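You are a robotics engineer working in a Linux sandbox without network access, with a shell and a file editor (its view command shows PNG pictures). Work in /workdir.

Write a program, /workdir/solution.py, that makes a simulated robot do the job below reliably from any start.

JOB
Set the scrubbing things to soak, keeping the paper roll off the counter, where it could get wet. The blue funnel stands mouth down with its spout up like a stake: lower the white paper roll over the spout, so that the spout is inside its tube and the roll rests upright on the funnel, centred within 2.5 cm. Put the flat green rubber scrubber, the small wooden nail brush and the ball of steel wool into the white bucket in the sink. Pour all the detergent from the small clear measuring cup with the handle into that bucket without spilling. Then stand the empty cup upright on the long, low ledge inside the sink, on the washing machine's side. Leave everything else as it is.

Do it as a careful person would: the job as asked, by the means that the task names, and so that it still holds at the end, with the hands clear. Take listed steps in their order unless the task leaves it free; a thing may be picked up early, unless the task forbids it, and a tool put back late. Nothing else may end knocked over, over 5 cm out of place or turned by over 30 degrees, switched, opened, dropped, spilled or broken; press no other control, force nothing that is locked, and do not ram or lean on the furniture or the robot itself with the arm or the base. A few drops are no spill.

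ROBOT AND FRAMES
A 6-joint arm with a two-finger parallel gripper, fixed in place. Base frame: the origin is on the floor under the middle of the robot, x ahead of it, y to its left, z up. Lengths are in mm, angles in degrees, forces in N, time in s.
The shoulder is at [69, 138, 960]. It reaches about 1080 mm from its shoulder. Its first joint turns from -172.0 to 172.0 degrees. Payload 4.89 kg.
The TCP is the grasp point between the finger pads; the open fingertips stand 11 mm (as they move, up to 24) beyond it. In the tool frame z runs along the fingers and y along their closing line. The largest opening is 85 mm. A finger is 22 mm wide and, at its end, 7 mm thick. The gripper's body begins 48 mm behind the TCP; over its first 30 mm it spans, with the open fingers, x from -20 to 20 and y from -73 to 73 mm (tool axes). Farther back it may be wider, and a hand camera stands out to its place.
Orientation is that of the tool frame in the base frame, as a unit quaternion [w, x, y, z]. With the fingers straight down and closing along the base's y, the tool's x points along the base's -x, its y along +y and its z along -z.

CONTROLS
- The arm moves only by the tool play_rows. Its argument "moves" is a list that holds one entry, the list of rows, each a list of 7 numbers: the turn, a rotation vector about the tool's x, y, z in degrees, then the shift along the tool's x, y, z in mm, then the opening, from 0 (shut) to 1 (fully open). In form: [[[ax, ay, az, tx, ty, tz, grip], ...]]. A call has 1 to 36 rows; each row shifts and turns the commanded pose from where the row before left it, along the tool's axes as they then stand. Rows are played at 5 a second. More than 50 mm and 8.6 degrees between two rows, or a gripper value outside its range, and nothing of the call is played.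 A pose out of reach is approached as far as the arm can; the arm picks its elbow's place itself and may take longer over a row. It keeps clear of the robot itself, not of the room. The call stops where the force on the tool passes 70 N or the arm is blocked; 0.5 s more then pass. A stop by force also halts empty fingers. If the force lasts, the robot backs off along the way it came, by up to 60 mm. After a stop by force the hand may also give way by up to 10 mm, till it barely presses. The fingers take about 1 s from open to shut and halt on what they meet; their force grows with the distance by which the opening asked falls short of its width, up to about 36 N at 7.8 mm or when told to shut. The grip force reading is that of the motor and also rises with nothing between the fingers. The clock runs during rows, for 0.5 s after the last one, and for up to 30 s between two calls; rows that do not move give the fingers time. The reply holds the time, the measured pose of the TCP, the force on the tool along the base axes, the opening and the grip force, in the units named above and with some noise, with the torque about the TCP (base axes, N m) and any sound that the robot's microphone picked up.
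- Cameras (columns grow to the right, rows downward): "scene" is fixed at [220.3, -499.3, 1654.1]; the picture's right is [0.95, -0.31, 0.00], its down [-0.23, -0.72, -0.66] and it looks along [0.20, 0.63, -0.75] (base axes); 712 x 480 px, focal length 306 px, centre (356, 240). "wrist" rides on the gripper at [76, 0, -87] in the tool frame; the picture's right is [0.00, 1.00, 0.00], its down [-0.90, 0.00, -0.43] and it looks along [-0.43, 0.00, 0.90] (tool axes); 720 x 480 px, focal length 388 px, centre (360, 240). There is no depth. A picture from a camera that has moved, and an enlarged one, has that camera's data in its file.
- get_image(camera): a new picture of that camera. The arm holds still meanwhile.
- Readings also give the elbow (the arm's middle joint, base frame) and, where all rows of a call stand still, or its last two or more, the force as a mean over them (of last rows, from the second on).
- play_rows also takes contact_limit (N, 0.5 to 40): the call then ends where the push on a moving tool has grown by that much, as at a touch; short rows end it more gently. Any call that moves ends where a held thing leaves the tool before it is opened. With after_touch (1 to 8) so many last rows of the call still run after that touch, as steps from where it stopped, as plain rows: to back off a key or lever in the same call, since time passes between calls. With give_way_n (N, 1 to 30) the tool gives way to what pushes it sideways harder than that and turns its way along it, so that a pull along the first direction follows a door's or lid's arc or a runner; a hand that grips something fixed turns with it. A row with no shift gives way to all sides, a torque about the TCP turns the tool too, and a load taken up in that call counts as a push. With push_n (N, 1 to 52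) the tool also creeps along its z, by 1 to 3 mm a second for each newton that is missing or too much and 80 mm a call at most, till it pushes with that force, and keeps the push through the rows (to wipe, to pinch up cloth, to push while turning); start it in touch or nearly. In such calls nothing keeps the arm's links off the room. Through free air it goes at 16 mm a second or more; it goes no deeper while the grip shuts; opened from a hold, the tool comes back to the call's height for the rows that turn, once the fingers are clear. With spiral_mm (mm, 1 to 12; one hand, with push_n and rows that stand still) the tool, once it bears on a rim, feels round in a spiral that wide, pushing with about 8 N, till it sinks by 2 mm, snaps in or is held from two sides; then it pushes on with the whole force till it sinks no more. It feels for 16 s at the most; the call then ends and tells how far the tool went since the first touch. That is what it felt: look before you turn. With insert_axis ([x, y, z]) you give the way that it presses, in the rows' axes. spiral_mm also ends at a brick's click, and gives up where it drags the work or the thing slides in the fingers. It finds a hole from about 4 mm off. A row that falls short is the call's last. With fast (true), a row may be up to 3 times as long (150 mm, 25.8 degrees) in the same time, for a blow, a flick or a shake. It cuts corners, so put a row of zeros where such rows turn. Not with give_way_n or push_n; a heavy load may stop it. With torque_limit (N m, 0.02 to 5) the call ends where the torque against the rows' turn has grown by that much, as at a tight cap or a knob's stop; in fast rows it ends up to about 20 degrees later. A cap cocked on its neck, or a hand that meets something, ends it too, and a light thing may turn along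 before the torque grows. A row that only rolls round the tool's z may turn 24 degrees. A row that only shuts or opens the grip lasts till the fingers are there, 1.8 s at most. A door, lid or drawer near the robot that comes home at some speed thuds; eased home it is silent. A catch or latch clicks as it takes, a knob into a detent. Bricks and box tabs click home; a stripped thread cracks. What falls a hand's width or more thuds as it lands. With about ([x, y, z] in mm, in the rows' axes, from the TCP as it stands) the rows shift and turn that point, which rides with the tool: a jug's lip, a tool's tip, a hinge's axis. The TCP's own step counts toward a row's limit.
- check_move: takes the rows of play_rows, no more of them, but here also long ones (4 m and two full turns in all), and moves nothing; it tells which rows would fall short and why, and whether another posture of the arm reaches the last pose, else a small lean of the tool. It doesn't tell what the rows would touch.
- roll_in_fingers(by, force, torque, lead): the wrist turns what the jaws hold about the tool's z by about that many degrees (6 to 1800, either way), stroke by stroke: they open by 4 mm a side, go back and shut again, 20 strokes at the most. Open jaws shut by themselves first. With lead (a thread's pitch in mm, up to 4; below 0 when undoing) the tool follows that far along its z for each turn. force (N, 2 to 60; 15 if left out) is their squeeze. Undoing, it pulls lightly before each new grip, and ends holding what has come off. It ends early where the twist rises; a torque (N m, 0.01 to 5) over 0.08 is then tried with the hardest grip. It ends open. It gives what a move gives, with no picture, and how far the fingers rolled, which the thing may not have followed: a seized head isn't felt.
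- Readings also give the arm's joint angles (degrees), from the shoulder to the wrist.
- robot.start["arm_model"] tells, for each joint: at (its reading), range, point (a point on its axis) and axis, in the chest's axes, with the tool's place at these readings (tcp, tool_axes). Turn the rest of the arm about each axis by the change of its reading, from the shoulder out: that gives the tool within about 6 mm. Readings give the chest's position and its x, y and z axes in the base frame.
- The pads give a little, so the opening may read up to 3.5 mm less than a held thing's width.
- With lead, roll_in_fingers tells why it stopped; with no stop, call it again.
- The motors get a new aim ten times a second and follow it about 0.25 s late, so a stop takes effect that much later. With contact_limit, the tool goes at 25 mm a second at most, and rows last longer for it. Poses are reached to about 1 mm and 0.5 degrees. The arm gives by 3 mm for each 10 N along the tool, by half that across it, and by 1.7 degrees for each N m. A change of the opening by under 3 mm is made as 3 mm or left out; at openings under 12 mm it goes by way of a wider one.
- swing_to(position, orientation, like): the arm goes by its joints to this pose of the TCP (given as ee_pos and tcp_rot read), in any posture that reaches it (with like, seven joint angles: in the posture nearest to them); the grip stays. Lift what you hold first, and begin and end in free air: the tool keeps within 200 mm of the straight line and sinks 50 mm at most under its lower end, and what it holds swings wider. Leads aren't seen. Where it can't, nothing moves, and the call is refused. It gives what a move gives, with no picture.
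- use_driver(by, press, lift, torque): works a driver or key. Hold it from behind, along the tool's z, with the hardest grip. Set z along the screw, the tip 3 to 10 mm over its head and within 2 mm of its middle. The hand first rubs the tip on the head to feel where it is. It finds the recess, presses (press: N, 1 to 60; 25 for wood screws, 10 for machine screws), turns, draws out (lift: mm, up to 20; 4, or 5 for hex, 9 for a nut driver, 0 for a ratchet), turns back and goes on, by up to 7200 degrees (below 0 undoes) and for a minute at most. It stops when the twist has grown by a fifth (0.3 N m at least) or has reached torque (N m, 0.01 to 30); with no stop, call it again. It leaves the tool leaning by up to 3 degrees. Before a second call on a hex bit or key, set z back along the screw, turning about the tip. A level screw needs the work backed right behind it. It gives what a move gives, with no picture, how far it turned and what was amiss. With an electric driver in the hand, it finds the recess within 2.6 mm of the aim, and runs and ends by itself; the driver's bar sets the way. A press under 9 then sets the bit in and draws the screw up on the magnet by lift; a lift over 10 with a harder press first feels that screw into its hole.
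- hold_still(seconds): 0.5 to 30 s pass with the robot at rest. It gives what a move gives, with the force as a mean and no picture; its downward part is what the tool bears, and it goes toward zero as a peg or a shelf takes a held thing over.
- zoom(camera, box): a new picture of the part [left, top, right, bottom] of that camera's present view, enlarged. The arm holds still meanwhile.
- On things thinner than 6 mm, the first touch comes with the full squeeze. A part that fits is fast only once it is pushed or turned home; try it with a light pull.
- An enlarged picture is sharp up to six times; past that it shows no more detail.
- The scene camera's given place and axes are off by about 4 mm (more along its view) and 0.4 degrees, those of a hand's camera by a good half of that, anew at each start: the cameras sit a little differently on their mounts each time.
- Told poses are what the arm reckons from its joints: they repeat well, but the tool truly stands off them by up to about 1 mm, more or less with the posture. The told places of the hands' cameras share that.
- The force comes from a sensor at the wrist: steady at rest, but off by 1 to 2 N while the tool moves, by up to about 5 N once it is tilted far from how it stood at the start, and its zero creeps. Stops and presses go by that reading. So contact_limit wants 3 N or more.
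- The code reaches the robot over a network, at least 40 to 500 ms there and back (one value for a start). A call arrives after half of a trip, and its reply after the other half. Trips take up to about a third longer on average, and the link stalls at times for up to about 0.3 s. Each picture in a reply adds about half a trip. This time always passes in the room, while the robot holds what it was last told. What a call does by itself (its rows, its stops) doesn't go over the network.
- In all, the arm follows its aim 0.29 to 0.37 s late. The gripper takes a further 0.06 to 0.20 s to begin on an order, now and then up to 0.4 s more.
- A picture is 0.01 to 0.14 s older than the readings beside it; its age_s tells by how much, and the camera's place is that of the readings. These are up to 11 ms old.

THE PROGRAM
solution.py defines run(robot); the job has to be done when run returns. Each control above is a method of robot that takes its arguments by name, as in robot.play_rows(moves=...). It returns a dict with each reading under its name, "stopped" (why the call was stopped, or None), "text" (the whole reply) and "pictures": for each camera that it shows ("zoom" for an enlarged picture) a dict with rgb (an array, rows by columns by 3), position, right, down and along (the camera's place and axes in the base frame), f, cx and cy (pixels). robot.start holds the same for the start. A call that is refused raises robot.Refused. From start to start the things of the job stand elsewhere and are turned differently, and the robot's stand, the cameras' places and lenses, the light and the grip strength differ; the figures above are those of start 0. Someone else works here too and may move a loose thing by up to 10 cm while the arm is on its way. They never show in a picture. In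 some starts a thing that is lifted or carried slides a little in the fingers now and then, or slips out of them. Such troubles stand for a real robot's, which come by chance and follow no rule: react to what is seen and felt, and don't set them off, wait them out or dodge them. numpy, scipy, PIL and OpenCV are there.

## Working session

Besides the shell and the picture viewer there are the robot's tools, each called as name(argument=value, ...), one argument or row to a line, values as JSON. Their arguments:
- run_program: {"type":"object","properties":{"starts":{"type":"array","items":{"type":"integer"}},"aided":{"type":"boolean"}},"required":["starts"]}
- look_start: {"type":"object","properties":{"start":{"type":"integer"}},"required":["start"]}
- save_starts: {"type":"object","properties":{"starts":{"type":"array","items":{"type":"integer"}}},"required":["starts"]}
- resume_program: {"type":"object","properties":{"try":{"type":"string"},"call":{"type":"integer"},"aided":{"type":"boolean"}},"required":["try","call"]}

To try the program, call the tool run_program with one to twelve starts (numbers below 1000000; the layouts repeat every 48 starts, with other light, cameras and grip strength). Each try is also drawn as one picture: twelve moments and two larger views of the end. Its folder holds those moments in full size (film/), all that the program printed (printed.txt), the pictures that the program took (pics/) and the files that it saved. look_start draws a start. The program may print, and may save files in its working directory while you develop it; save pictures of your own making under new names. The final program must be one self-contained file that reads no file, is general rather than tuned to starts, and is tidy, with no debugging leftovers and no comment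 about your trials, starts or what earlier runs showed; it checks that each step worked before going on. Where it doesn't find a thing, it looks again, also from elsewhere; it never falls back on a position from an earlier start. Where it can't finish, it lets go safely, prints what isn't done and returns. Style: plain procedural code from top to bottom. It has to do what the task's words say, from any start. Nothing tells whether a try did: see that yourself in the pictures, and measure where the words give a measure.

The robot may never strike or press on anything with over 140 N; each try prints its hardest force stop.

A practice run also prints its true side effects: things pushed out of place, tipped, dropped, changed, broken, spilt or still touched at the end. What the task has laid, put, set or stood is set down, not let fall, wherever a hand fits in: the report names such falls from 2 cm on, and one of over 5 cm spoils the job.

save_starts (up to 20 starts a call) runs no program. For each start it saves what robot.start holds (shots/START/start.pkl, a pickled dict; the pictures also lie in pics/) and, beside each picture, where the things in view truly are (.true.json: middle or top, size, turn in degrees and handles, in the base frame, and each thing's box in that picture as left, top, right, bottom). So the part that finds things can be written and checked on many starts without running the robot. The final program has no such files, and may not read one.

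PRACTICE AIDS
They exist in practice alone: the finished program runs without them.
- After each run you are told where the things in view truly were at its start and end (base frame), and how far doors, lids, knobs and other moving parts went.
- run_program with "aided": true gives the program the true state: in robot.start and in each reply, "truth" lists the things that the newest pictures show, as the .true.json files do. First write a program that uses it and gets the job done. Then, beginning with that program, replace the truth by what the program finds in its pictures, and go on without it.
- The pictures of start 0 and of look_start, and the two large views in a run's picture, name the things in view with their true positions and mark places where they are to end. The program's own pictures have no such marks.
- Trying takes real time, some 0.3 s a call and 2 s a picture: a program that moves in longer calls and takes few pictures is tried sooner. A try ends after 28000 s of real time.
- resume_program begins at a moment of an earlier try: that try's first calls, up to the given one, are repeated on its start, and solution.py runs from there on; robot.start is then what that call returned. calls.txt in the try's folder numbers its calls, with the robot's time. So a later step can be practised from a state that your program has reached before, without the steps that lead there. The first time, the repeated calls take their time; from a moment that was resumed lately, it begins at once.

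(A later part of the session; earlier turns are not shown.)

View /workdir/tmp/m.png

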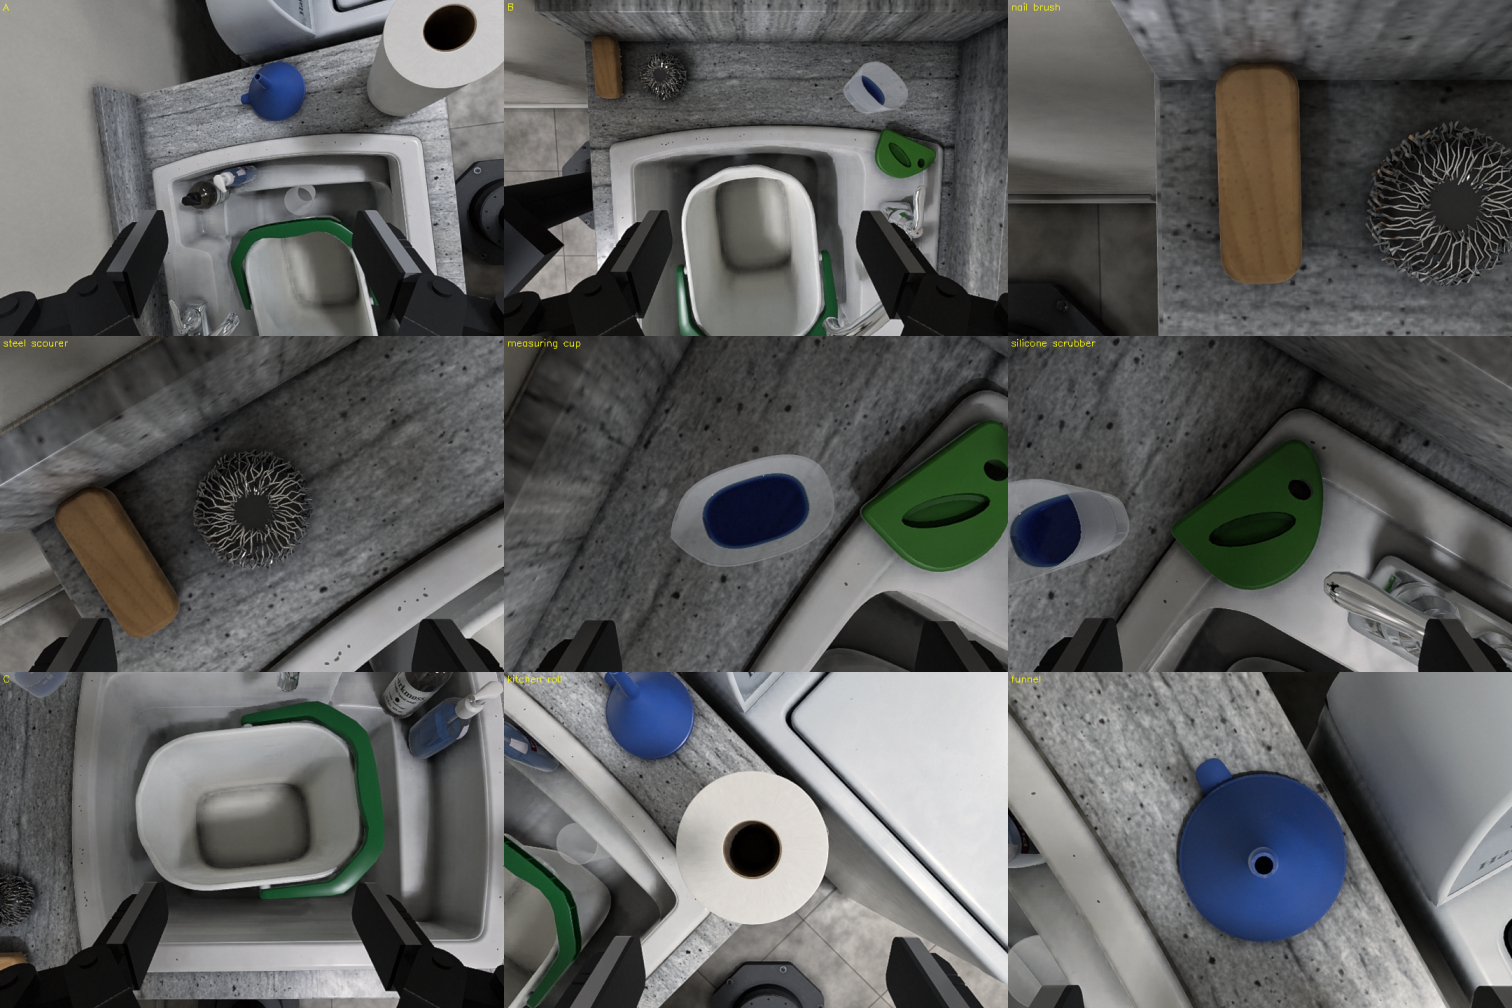

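run_program(
  starts=[3,4,11,15,17,20,31,32,33,34],
)

```text
start 3: the program ran to its end; ended at 38 s after 18 calls; force stops 0; side effects: none; picture: runs/010_start3/film.png
truly, at the start (base frame, mm): kitchen roll middle [492.0, -327.0, 1029.0], turned -126.0 degrees; funnel middle [741.0, -293.0, 976.0], turned -11.0 degrees; silicone scrubber middle [884.0, 344.0, 935.0], turned -90.0 degrees; bucket middle [653.0, 129.0, 751.0], turned -84.0 degrees; nail brush middle [406.0, 471.0, 931.0], turned -126.0 degrees; steel scourer middle [557.0, 463.0, 931.0], turned 6.0 degrees; measuring cup middle [845.0, 472.0, 957.0], turned 130.0 degrees; sink ledge top [600.0, -158.0, 828.0], turned -90.0 degrees; bucket handle middle [667.0, -6.0, 886.0], turned to -0.0 degrees (shut 0.0, open 164.0); hand soap pump middle [774.0, -165.0, 976.0], slid to -0.0 (shut 0.0, open 9.0)
truly, at the end (base frame, mm): kitchen roll middle [492.0, -327.0, 1029.0], turned -126.0 degrees; funnel middle [741.0, -293.0, 976.0], turned -11.0 degrees; bucket middle [653.0, 129.0, 751.0], turned -84.0 degrees; steel scourer middle [557.0, 463.0, 931.0], turned 6.0 degrees; measuring cup middle [845.0, 472.0, 957.0], turned 130.0 degrees; sink ledge top [600.0, -158.0, 828.0], turned -90.0 degrees; hand soap pump middle [774.0, -165.0, 976.0], slid to -0.0 (shut 0.0, open 9.0); soil level dial middle [581.0, -504.0, 1024.0], turned to 76.0 degrees (shut 0.0, open 114.0); hand soap bottle middle [776.0, -168.0, 894.0], turned -86.0 degrees; wash temperature dial middle [581.0, -612.0, 1024.0], turned to 76.0 degrees (shut 0.0, open 114.0); castile soap bottle middle [851.0, -134.0, 897.0], turned -90.0 degrees
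truly, parts that move: bucket handle turns from 0 (shut) to 164 (open) degrees: -0 at the start, -0 to -0 on the way, -0 at the end; hand soap pump slides from 0 (shut) to 9 (open) mm: -0 at the start, -0 to -0 on the way, -0 at the end; castile soap pump slides from 0 (shut) to 9 (open) mm: -0 at the start, -0 to -0 on the way, -0 at the end; swivel spout turns from -35 (shut) to 60 (open) degrees: 35.5 at the start, 35.5 to 35.5 on the way, 35.5 at the end; hot tap handle turns from 0 (shut) to 80 (open) degrees: 0 at the start, 0 to 0 on the way, 0 at the end; cold tap handle turns from 0 (shut) to 80 (open) degrees: 0 at the start, 0 to 0 on the way, 0 at the end; soil level dial turns from 0 (shut) to 114 (open) degrees: 76 at the start, 76 to 76 on the way, 76 at the end; wash temperature dial turns from 0 (shut) to 114 (open) degrees: 76 at the start, 76 to 76 on the way, 76 at the end

start 4: the program ran to its end; ended at 33 s after 18 calls; force stops 0; side effects: none; picture: runs/010_start4/film.png
truly, at the start (base frame, mm): kitchen roll middle [630.0, -44.0, 1029.0], turned -168.0 degrees; funnel middle [786.0, 138.0, 976.0], turned 140.0 degrees; silicone scrubber middle [488.0, 763.0, 935.0], turned -45.0 degrees; bucket middle [457.0, 466.0, 751.0], turned -39.0 degrees; nail brush middle [95.0, 489.0, 931.0], turned -52.0 degrees; steel scourer middle [184.0, 588.0, 931.0], turned -36.0 degrees; measuring cup middle [383.0, 806.0, 957.0], turned 12.0 degrees; sink ledge top [642.0, 207.0, 828.0], turned -45.0 degrees
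truly, at the end (base frame, mm): kitchen roll middle [630.0, -44.0, 1029.0], turned -168.0 degrees; funnel middle [786.0, 138.0, 976.0], turned 140.0 degrees; silicone scrubber middle [488.0, 763.0, 935.0], turned -45.0 degrees; bucket middle [457.0, 466.0, 751.0], turned -39.0 degrees; nail brush middle [95.0, 489.0, 931.0], turned -52.0 degrees; steel scourer middle [184.0, 588.0, 931.0], turned -36.0 degrees; measuring cup middle [383.0, 806.0, 957.0], turned 12.0 degrees; sink ledge top [642.0, 207.0, 828.0], turned -45.0 degrees; soil level dial middle [873.0, -51.0, 1024.0], turned to 76.0 degrees (shut 0.0, open 114.0); hand soap pump middle [751.0, 345.0, 976.0], slid to -0.0 (shut 0.0, open 9.0); castile soap pump middle [779.0, 418.0, 980.0], slid to -0.0 (shut 0.0, open 9.0); hand soap bottle middle [754.0, 343.0, 894.0], turned -41.0 degrees; castile soap bottle middle [783.0, 420.0, 897.0], turned -45.0 degrees; bucket handle middle [563.0, 380.0, 886.0], turned to -0.0 degrees (shut 0.0, open 164.0)
truly, parts that move: hand soap pump slides from 0 (shut) to 9 (open) mm: -0 at the start, -0 to -0 on the way, -0 at the end; castile soap pump slides from 0 (shut) to 9 (open) mm: -0 at the start, -0 to -0 on the way, -0 at the end; swivel spout turns from -35 (shut) to 60 (open) degrees: 35.5 at the start, 35.5 to 35.5 on the way, 35.5 at the end; hot tap handle turns from 0 (shut) to 80 (open) degrees: 0 at the start, 0 to 0 on the way, 0 at the end; cold tap handle turns from 0 (shut) to 80 (open) degrees: 0 at the start, 0 to 0 on the way, 0 at the end; bucket handle turns from 0 (shut) to 164 (open) degrees: -0 at the start, -0 to -0 on the way, -0 at the end; soil level dial turns from 0 (shut) to 114 (open) degrees: 76 at the start, 76 to 76 on the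 way, 76 at the end; wash temperature dial turns from 0 (shut) to 114 (open) degrees: 76 at the start, 76 to 76 on the way, 76 at the end

start 11: the program ran to its end; ended at 34 s after 18 calls; force stops 0; side effects: none; picture: runs/010_start11/film.png
truly, at the start (base frame, mm): kitchen roll middle [171.0, -564.0, 1029.0], turned 129.0 degrees; funnel middle [443.0, -788.0, 976.0], turned -103.0 degrees; silicone scrubber middle [904.0, -347.0, 935.0], turned -135.0 degrees; bucket middle [559.0, -329.0, 751.0], turned -46.0 degrees; nail brush middle [653.0, 91.0, 931.0], turned 57.0 degrees; steel scourer middle [699.0, -11.0, 931.0], turned 177.0 degrees; measuring cup middle [866.0, -122.0, 957.0], turned -178.0 degrees; sink ledge top [348.0, -501.0, 828.0], turned -135.0 degrees
truly, at the end (base frame, mm): kitchen roll middle [171.0, -564.0, 1029.0], turned 129.0 degrees; funnel middle [443.0, -788.0, 976.0], turned -103.0 degrees; silicone scrubber middle [904.0, -347.0, 935.0], turned -135.0 degrees; bucket middle [559.0, -329.0, 751.0], turned -46.0 degrees; nail brush middle [653.0, 91.0, 931.0], turned 57.0 degrees; steel scourer middle [699.0, -11.0, 931.0], turned 177.0 degrees; measuring cup middle [866.0, -122.0, 957.0], turned -178.0 degrees; sink ledge top [348.0, -501.0, 828.0], turned -135.0 degrees; hand soap pump middle [452.0, -614.0, 976.0], slid to -0.0 (shut 0.0, open 9.0); castile soap pump middle [525.0, -642.0, 980.0], slid to -0.0 (shut 0.0, open 9.0); hand soap bottle middle [450.0, -617.0, 894.0], turned -131.0 degrees; castile soap bottle middle [528.0, -646.0, 897.0], turned -135.0 degrees
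truly, parts that move: hand soap pump slides from 0 (shut) to 9 (open) mm: -0 at the start, -0 to -0 on the way, -0 at the end; castile soap pump slides from 0 (shut) to 9 (open) mm: -0 at the start, -0 to -0 on the way, -0 at the end; swivel spout turns from -35 (shut) to 60 (open) degrees: 35.5 at the start, 35.5 to 35.5 on the way, 35.5 at the end; hot tap handle turns from 0 (shut) to 80 (open) degrees: 0 at the start, 0 to 0 on the way, 0 at the end; cold tap handle turns from 0 (shut) to 80 (open) degrees: 0 at the start, 0 to 0 on the way, 0 at the end; bucket handle turns from 0 (shut) to 164 (open) degrees: -0 at the start, -0 to -0 on the way, -0 at the end; soil level dial turns from 0 (shut) to 114 (open) degrees: 76 at the start, 76 to 76 on the way, 76 at the end

start 15: the program ran to its end; ended at 40 s after 18 calls; force stops 0; side effects: none; picture: runs/010_start15/film.png
truly, at the start (base frame, mm): kitchen roll middle [687.0, -4.0, 1029.0], turned -141.0 degrees; funnel middle [961.0, 288.0, 976.0], turned -169.0 degrees; silicone scrubber middle [488.0, 763.0, 935.0], turned -45.0 degrees; bucket middle [469.0, 454.0, 751.0], turned -39.0 degrees; nail brush middle [79.0, 481.0, 931.0], turned 13.0 degrees; steel scourer middle [234.0, 699.0, 931.0], turned -101.0 degrees; measuring cup middle [342.0, 782.0, 957.0], turned -40.0 degrees; sink ledge top [642.0, 207.0, 828.0], turned -45.0 degrees; night light middle [200.0, 738.0, 1216.0], turned 45.0 degrees
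truly, at the end (base frame, mm): kitchen roll middle [687.0, -4.0, 1029.0], turned -141.0 degrees; funnel middle [961.0, 288.0, 976.0], turned -169.0 degrees; bucket middle [469.0, 454.0, 751.0], turned -39.0 degrees; nail brush middle [79.0, 481.0, 931.0], turned 13.0 degrees; hand soap pump middle [763.0, 333.0, 976.0], slid to -0.0 (shut 0.0, open 9.0); castile soap pump middle [791.0, 406.0, 980.0], slid to -0.0 (shut 0.0, open 9.0); castile soap bottle middle [795.0, 408.0, 897.0], turned -45.0 degrees; hand soap bottle middle [766.0, 331.0, 894.0], turned -41.0 degrees; soil level dial middle [873.0, -51.0, 1024.0], turned to 76.0 degrees (shut 0.0, open 114.0); wash temperature dial middle [950.0, -128.0, 1024.0], turned to 76.0 degrees (shut 0.0, open 114.0)
truly, parts that move: hand soap pump slides from 0 (shut) to 9 (open) mm: -0 at the start, -0 to -0 on the way, -0 at the end; castile soap pump slides from 0 (shut) to 9 (open) mm: -0 at the start, -0 to -0 on the way, -0 at the end; swivel spout turns from -35 (shut) to 60 (open) degrees: 35.5 at the start, 35.5 to 35.5 on the way, 35.5 at the end; hot tap handle turns from 0 (shut) to 80 (open) degrees: 0 at the start, 0 to 0 on the way, 0 at the end; cold tap handle turns from 0 (shut) to 80 (open) degrees: 0 at the start, 0 to 0 on the way, 0 at the end; bucket handle turns from 0 (shut) to 164 (open) degrees: -0 at the start, -0 to -0 on the way, -0 at the end; soil level dial turns from 0 (shut) to 114 (open) degrees: 76 at the start, 76 to 76 on the way, 76 at the end; wash temperature dial turns from 0 (shut) to 114 (open) degrees: 76 at the start, 76 to 76 on the way, 76 at the end

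start 17: the program ran to its end; ended at 31 s after 17 calls; force stops 0; side effects: none; picture: runs/010_start17/film.png
truly, at the start (base frame, mm): kitchen roll middle [11.0, -537.0, 1029.0], turned -133.0 degrees; funnel middle [155.0, -672.0, 976.0], turned 117.0 degrees; silicone scrubber middle [798.0, -382.0, 935.0], turned -135.0 degrees; bucket middle [500.0, -352.0, 751.0], turned -129.0 degrees; nail brush middle [551.0, 32.0, 931.0], turned 11.0 degrees; steel scourer middle [714.0, -93.0, 931.0], turned 107.0 degrees; measuring cup middle [845.0, -265.0, 957.0], turned 169.0 degrees; sink ledge top [242.0, -536.0, 828.0], turned -135.0 degrees; night light middle [774.0, -94.0, 1216.0], turned -45.0 degrees
truly, at the end (base frame, mm): kitchen roll middle [11.0, -537.0, 1029.0], turned -133.0 degrees; funnel middle [155.0, -672.0, 976.0], turned 117.0 degrees; silicone scrubber middle [798.0, -382.0, 935.0], turned -135.0 degrees; bucket middle [500.0, -352.0, 751.0], turned -129.0 degrees; nail brush middle [551.0, 32.0, 931.0], turned 11.0 degrees; steel scourer middle [714.0, -93.0, 931.0], turned 107.0 degrees; measuring cup middle [845.0, -265.0, 957.0], turned 169.0 degrees; sink ledge top [242.0, -536.0, 828.0], turned -135.0 degrees; soil level dial middle [-16.0, -767.0, 1024.0], turned to 76.0 degrees (shut 0.0, open 114.0); hand soap pump middle [378.0, -647.0, 976.0], slid to -0.0 (shut 0.0, open 9.0); wash temperature dial middle [-93.0, -843.0, 1024.0], turned to 76.0 degrees (shut 0.0, open 114.0); castile soap pump middle [452.0, -674.0, 980.0], slid to -0.0 (shut 0.0, open 9.0); hand soap bottle middle [377.0, -650.0, 894.0], turned -131.0 degrees; castile soap bottle middle [454.0, -679.0, 897.0], turned -135.0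 degrees; bucket handle middle [414.0, -458.0, 886.0], turned to -0.0 degrees (shut 0.0, open 164.0)
truly, parts that move: hand soap pump slides from 0 (shut) to 9 (open) mm: -0 at the start, -0 to -0 on the way, -0 at the end; castile soap pump slides from 0 (shut) to 9 (open) mm: -0 at the start, -0 to -0 on the way, -0 at the end; swivel spout turns from -35 (shut) to 60 (open) degrees: 35.5 at the start, 35.5 to 35.5 on the way, 35.5 at the end; hot tap handle turns from 0 (shut) to 80 (open) degrees: 0 at the start, 0 to 0 on the way, 0 at the end; cold tap handle turns from 0 (shut) to 80 (open) degrees: 0 at the start, 0 to 0 on the way, 0 at the end; bucket handle turns from 0 (shut) to 164 (open) degrees: -0 at the start, -0 to -0 on the way, -0 at the end; soil level dial turns from 0 (shut) to 114 (open) degrees: 76 at the start, 76 to 76 on the way, 76 at the end; wash temperature dial turns from 0 (shut) to 114 (open) degrees: 76 at the start, 76 to 76 on the way, 76 at the end
kitchen roll a move was cut short: the arm did not get there

start 20: the program ran to its end; ended at 31 s after 18 calls; force stops 0; side effects: none; picture: runs/010_start20/film.png
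truly, at the start (base frame, mm): kitchen roll middle [464.0, -532.0, 1029.0], turned 96.0 degrees; funnel middle [712.0, -509.0, 976.0], turned 40.0 degrees; silicone scrubber middle [835.0, 144.0, 935.0], turned -90.0 degrees; bucket middle [603.0, -54.0, 751.0], turned -84.0 degrees; nail brush middle [414.0, 307.0, 931.0], turned -8.0 degrees; steel scourer middle [622.0, 279.0, 931.0], turned -12.0 degrees; measuring cup middle [755.0, 297.0, 957.0], turned 156.0 degrees; sink ledge top [550.0, -358.0, 828.0], turned -90.0 degrees; night light middle [614.0, 330.0, 1216.0], turned 0.0 degrees; outlet test button middle [613.0, 343.0, 1168.0], slid to -0.0 (shut 0.0, open 2.0)
truly, at the end (base frame, mm): kitchen roll middle [464.0, -532.0, 1029.0], turned 96.0 degrees; funnel middle [712.0, -509.0, 976.0], turned 40.0 degrees; silicone scrubber middle [835.0, 144.0, 935.0], turned -90.0 degrees; bucket middle [603.0, -54.0, 751.0], turned -84.0 degrees; nail brush middle [414.0, 307.0, 931.0], turned -8.0 degrees; steel scourer middle [622.0, 279.0, 931.0], turned -12.0 degrees; measuring cup middle [755.0, 297.0, 957.0], turned 156.0 degrees; sink ledge top [550.0, -358.0, 828.0], turned -90.0 degrees; hand soap pump middle [725.0, -348.0, 976.0], slid to -0.0 (shut 0.0, open 9.0); castile soap pump middle [796.0, -316.0, 980.0], slid to -0.0 (shut 0.0, open 9.0); soil level dial middle [531.0, -704.0, 1024.0], turned to 76.0 degrees (shut 0.0, open 114.0); hand soap bottle middle [726.0, -351.0, 894.0], turned -86.0 degrees; castile soap bottle middle [801.0, -317.0, 897.0], turned -90.0 degrees; bucket handle middle [617.0, -189.0, 886.0], turned to -0.0 degrees (shut 0.0, open 164.0)
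truly, parts that move: outlet test button slides from 0 (shut) to 2 (open) mm: -0 at the start, -0 to -0 on the way, -0 at the end; hand soap pump slides from 0 (shut) to 9 (open) mm: -0 at the start, -0 to -0 on the way, -0 at the end; castile soap pump slides from 0 (shut) to 9 (open) mm: -0 at the start, -0 to -0 on the way, -0 at the end; swivel spout turns from -35 (shut) to 60 (open) degrees: 35.5 at the start, 35.5 to 35.5 on the way, 35.5 at the end; hot tap handle turns from 0 (shut) to 80 (open) degrees: 0 at the start, 0 to 0 on the way, 0 at the end; cold tap handle turns from 0 (shut) to 80 (open) degrees: 0 at the start, 0 to 0 on the way, 0 at the end; bucket handle turns from 0 (shut) to 164 (open) degrees: -0 at the start, -0 to -0 on the way, -0 at the end; soil level dial turns from 0 (shut) to 114 (open) degrees: 76 at the start, 76 to 76 on the way, 76 at the end

start 31: the program ran to its end; ended at 33 s after 18 calls; force stops 0; side effects: none; picture: runs/010_start31/film.png
truly, at the start (base frame, mm): kitchen roll middle [438.0, -317.0, 1029.0], turned 170.0 degrees; funnel middle [825.0, -319.0, 976.0], turned 99.0 degrees; silicone scrubber middle [885.0, 344.0, 935.0], turned -90.0 degrees; bucket middle [653.0, 129.0, 751.0], turned -84.0 degrees; nail brush middle [394.0, 455.0, 931.0], turned -36.0 degrees; steel scourer middle [507.0, 462.0, 931.0], turned 75.0 degrees; measuring cup middle [865.0, 498.0, 957.0], turned 155.0 degrees; sink ledge top [600.0, -158.0, 828.0], turned -90.0 degrees
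truly, at the end (base frame, mm): kitchen roll middle [438.0, -317.0, 1029.0], turned 170.0 degrees; funnel middle [825.0, -319.0, 976.0], turned 99.0 degrees; silicone scrubber middle [885.0, 344.0, 935.0], turned -90.0 degrees; bucket middle [653.0, 129.0, 751.0], turned -84.0 degrees; steel scourer middle [507.0, 462.0, 931.0], turned 75.0 degrees; measuring cup middle [865.0, 498.0, 957.0], turned 155.0 degrees; sink ledge top [600.0, -158.0, 828.0], turned -90.0 degrees; hand soap pump middle [774.0, -165.0, 976.0], slid to -0.0 (shut 0.0, open 9.0); castile soap pump middle [846.0, -133.0, 980.0], slid to -0.0 (shut 0.0, open 9.0); soil level dial middle [581.0, -504.0, 1024.0], turned to 76.0 degrees (shut 0.0, open 114.0); hand soap bottle middle [775.0, -168.0, 894.0], turned -86.0 degrees; castile soap bottle middle [851.0, -134.0, 897.0], turned -90.0 degrees
truly, parts that move: hand soap pump slides from 0 (shut) to 9 (open) mm: -0 at the start, -0 to -0 on the way, -0 at the end; castile soap pump slides from 0 (shut) to 9 (open) mm: -0 at the start, -0 to -0 on the way, -0 at the end; swivel spout turns from -35 (shut) to 60 (open) degrees: 35.5 at the start, 35.5 to 35.5 on the way, 35.5 at the end; hot tap handle turns from 0 (shut) to 80 (open) degrees: 0 at the start, 0 to 0 on the way, 0 at the end; cold tap handle turns from 0 (shut) to 80 (open) degrees: 0 at the start, 0 to 0 on the way, 0 at the end; bucket handle turns from 0 (shut) to 164 (open) degrees: -0 at the start, -0 to -0 on the way, -0 at the end; soil level dial turns from 0 (shut) to 114 (open) degrees: 76 at the start, 76 to 76 on the way, 76 at the end; wash temperature dial turns from 0 (shut) to 114 (open) degrees: 76 at the start, 76 to 76 on the way, 76 at the end

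start 32: the program ran to its end; ended at 39 s after 18 calls; force stops 0; side effects: none; picture: runs/010_start32/film.png
truly, at the start (base frame, mm): kitchen roll middle [435.0, -389.0, 1029.0], turned -160.0 degrees; funnel middle [897.0, -372.0, 976.0], turned -107.0 degrees; silicone scrubber middle [885.0, 294.0, 935.0], turned -90.0 degrees; bucket middle [653.0, 108.0, 751.0], turned -84.0 degrees; nail brush middle [485.0, 409.0, 931.0], turned 25.0 degrees; steel scourer middle [666.0, 390.0, 931.0], turned 12.0 degrees; measuring cup middle [890.0, 392.0, 957.0], turned 134.0 degrees; sink ledge top [600.0, -208.0, 828.0], turned -90.0 degrees; hand soap pump middle [775.0, -186.0, 976.0], slid to -0.0 (shut 0.0, open 9.0)
truly, at the end (base frame, mm): kitchen roll middle [435.0, -389.0, 1029.0], turned -160.0 degrees; funnel middle [897.0, -372.0, 976.0], turned -107.0 degrees; bucket middle [653.0, 108.0, 751.0], turned -84.0 degrees; nail brush middle [485.0, 409.0, 931.0], turned 25.0 degrees; hand soap pump middle [775.0, -186.0, 976.0], slid to -0.0 (shut 0.0, open 9.0); castile soap pump middle [846.0, -154.0, 980.0], slid to -0.0 (shut 0.0, open 9.0); hand soap bottle middle [776.0, -189.0, 894.0], turned -86.0 degrees; castile soap bottle middle [851.0, -155.0, 897.0], turned -90.0 degrees; soil level dial middle [581.0, -554.0, 1024.0], turned to 76.0 degrees (shut 0.0, open 114.0); wash temperature dial middle [581.0, -662.0, 1024.0], turned to 76.0 degrees (shut 0.0, open 114.0)
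truly, parts that move: hand soap pump slides from 0 (shut) to 9 (open) mm: -0 at the start, -0 to -0 on the way, -0 at the end; castile soap pump slides from 0 (shut) to 9 (open) mm: -0 at the start, -0 to -0 on the way, -0 at the end; swivel spout turns from -35 (shut) to 60 (open) degrees: 35.5 at the start, 35.5 to 35.5 on the way, 35.5 at the end; hot tap handle turns from 0 (shut) to 80 (open) degrees: 0 at the start, 0 to 0 on the way, 0 at the end; cold tap handle turns from 0 (shut) to 80 (open) degrees: 0 at the start, 0 to 0 on the way, 0 at the end; bucket handle turns from 0 (shut) to 164 (open) degrees: -0 at the start, -0 to -0 on the way, -0 at the end; soil level dial turns from 0 (shut) to 114 (open) degrees: 76 at the start, 76 to 76 on the way, 76 at the end; wash temperature dial turns from 0 (shut) to 114 (open) degrees: 76 at the start, 76 to 76 on the way, 76 at the end

start 33: the program ran to its end; ended at 37 s after 18 calls; force stops 0; side effects: none; picture: runs/010_start33/film.png
truly, at the start (base frame, mm): kitchen roll middle [568.0, 11.0, 1029.0], turned 73.0 degrees; funnel middle [818.0, 233.0, 976.0], turned -84.0 degrees; silicone scrubber middle [452.0, 798.0, 935.0], turned -45.0 degrees; bucket middle [422.0, 501.0, 751.0], turned -39.0 degrees; nail brush middle [43.0, 541.0, 931.0], turned 116.0 degrees; steel scourer middle [96.0, 650.0, 931.0], turned 150.0 degrees; measuring cup middle [379.0, 871.0, 957.0], turned -145.0 degrees; sink ledge top [607.0, 242.0, 828.0], turned -45.0 degrees; night light middle [165.0, 774.0, 1216.0], turned 45.0 degrees
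truly, at the end (base frame, mm): kitchen roll middle [568.0, 11.0, 1029.0], turned 73.0 degrees; funnel middle [818.0, 233.0, 976.0], turned -84.0 degrees; silicone scrubber middle [452.0, 798.0, 935.0], turned -45.0 degrees; bucket middle [422.0, 501.0, 751.0], turned -39.0 degrees; nail brush middle [43.0, 541.0, 931.0], turned 116.0 degrees; steel scourer middle [96.0, 650.0, 931.0], turned 150.0 degrees; measuring cup middle [379.0, 871.0, 957.0], turned -145.0 degrees; sink ledge top [607.0, 242.0, 828.0], turned -45.0 degrees; soil level dial middle [838.0, -16.0, 1024.0], turned to 76.0 degrees (shut 0.0, open 114.0); hand soap pump middle [717.0, 379.0, 976.0], slid to -0.0 (shut 0.0, open 9.0); castile soap pump middle [744.0, 452.0, 980.0], slid to -0.0 (shut 0.0, open 9.0); wash temperature dial middle [914.0, -92.0, 1024.0], turned to 76.0 degrees (shut 0.0, open 114.0); hand soap bottle middle [720.0, 378.0, 894.0], turned -41.0 degrees; castile soap bottle middle [749.0, 455.0, 897.0], turned -45.0 degrees
truly, parts that move: hand soap pump slides from 0 (shut) to 9 (open) mm: -0 at the start, -0 to -0 on the way, -0 at the end; castile soap pump slides from 0 (shut) to 9 (open) mm: -0 at the start, -0 to -0 on the way, -0 at the end; swivel spout turns from -35 (shut) to 60 (open) degrees: 35.5 at the start, 35.5 to 35.5 on the way, 35.5 at the end; hot tap handle turns from 0 (shut) to 80 (open) degrees: 0 at the start, 0 to 0 on the way, 0 at the end; cold tap handle turns from 0 (shut) to 80 (open) degrees: 0 at the start, 0 to 0 on the way, 0 at the end; bucket handle turns from 0 (shut) to 164 (open) degrees: -0 at the start, -0 to -0 on the way, -0 at the end; soil level dial turns from 0 (shut) to 114 (open) degrees: 76 at the start, 76 to 76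 on the way, 76 at the end; wash temperature dial turns from 0 (shut) to 114 (open) degrees: 76 at the start, 76 to 76 on the way, 76 at the end

start 34: the program ran to its end; ended at 42 s after 19 calls; force stops 0; side effects: none; picture: runs/010_start34/film.png
truly, at the start (base frame, mm): kitchen roll middle [430.0, -332.0, 1029.0], turned -157.0 degrees; funnel middle [676.0, -389.0, 976.0], turned -89.0 degrees; silicone scrubber middle [834.0, 294.0, 935.0], turned -90.0 degrees; bucket middle [603.0, 91.0, 751.0], turned -84.0 degrees; nail brush middle [364.0, 426.0, 931.0], turned 85.0 degrees; steel scourer middle [441.0, 405.0, 931.0], turned -98.0 degrees; measuring cup middle [768.0, 443.0, 957.0], turned -87.0 degrees; sink ledge top [550.0, -208.0, 828.0], turned -90.0 degrees
truly, at the end (base frame, mm): kitchen roll middle [430.0, -332.0, 1029.0], turned -157.0 degrees; funnel middle [676.0, -389.0, 976.0], turned -89.0 degrees; bucket middle [603.0, 91.0, 751.0], turned -84.0 degrees; nail brush middle [364.0, 426.0, 931.0], turned 85.0 degrees; steel scourer middle [441.0, 405.0, 931.0], turned -98.0 degrees; sink ledge top [550.0, -208.0, 828.0], turned -90.0 degrees; soil level dial middle [531.0, -554.0, 1024.0], turned to 76.0 degrees (shut 0.0, open 114.0); hand soap pump middle [725.0, -203.0, 976.0], slid to -0.0 (shut 0.0, open 9.0); castile soap pump middle [796.0, -171.0, 980.0], slid to -0.0 (shut 0.0, open 9.0); hand soap bottle middle [726.0, -206.0, 894.0], turned -86.0 degrees; castile soap bottle middle [801.0, -172.0, 897.0], turned -90.0 degrees
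truly, parts that move: hand soap pump slides from 0 (shut) to 9 (open) mm: -0 at the start, -0 to -0 on the way, -0 at the end; castile soap pump slides from 0 (shut) to 9 (open) mm: -0 at the start, -0 to -0 on the way, -0 at the end; swivel spout turns from -35 (shut) to 60 (open) degrees: 35.5 at the start, 35.5 to 35.5 on the way, 35.5 at the end; hot tap handle turns from 0 (shut) to 80 (open) degrees: 0 at the start, 0 to 0 on the way, 0 at the end; cold tap handle turns from 0 (shut) to 80 (open) degrees: 0 at the start, 0 to 0 on the way, 0 at the end; bucket handle turns from 0 (shut) to 164 (open) degrees: -0 at the start, -0 to -0 on the way, -0 at the end; soil level dial turns from 0 (shut) to 114 (open) degrees: 76 at the start, 76 to 76 on the way, 76 at the end
```

```bash
cd /workdir; ls; wc -l src/*.py dev/*.py; cat dev/mk.sh
```

```text
__pycache__
dev
pics
runs
shots
solution.py
src
start0
tmp
   86 src/10_head.py
   79 src/20_arm.py
  100 src/30_room.py
  144 src/40_move.py
  234 src/50_see.py
   27 dev/avg.py
   42 dev/base.py
   26 dev/calib.py
   56 dev/calib2.py
   14 dev/mont.py
   29 dev/off.py
   13 dev/t1.py
   23 dev/t2.py
    7 dev/t3.py
   34 dev/tab.py
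   32 dev/vis.py
   21 dev/x_survey.py
  967 total
#!/bin/bash
# build solution.py from the parts, with an optional test ending
cd /workdir; cat src/[0-9]*.py $1 > solution.py; python3 -m py_compile solution.py && wc -l solution.py
```

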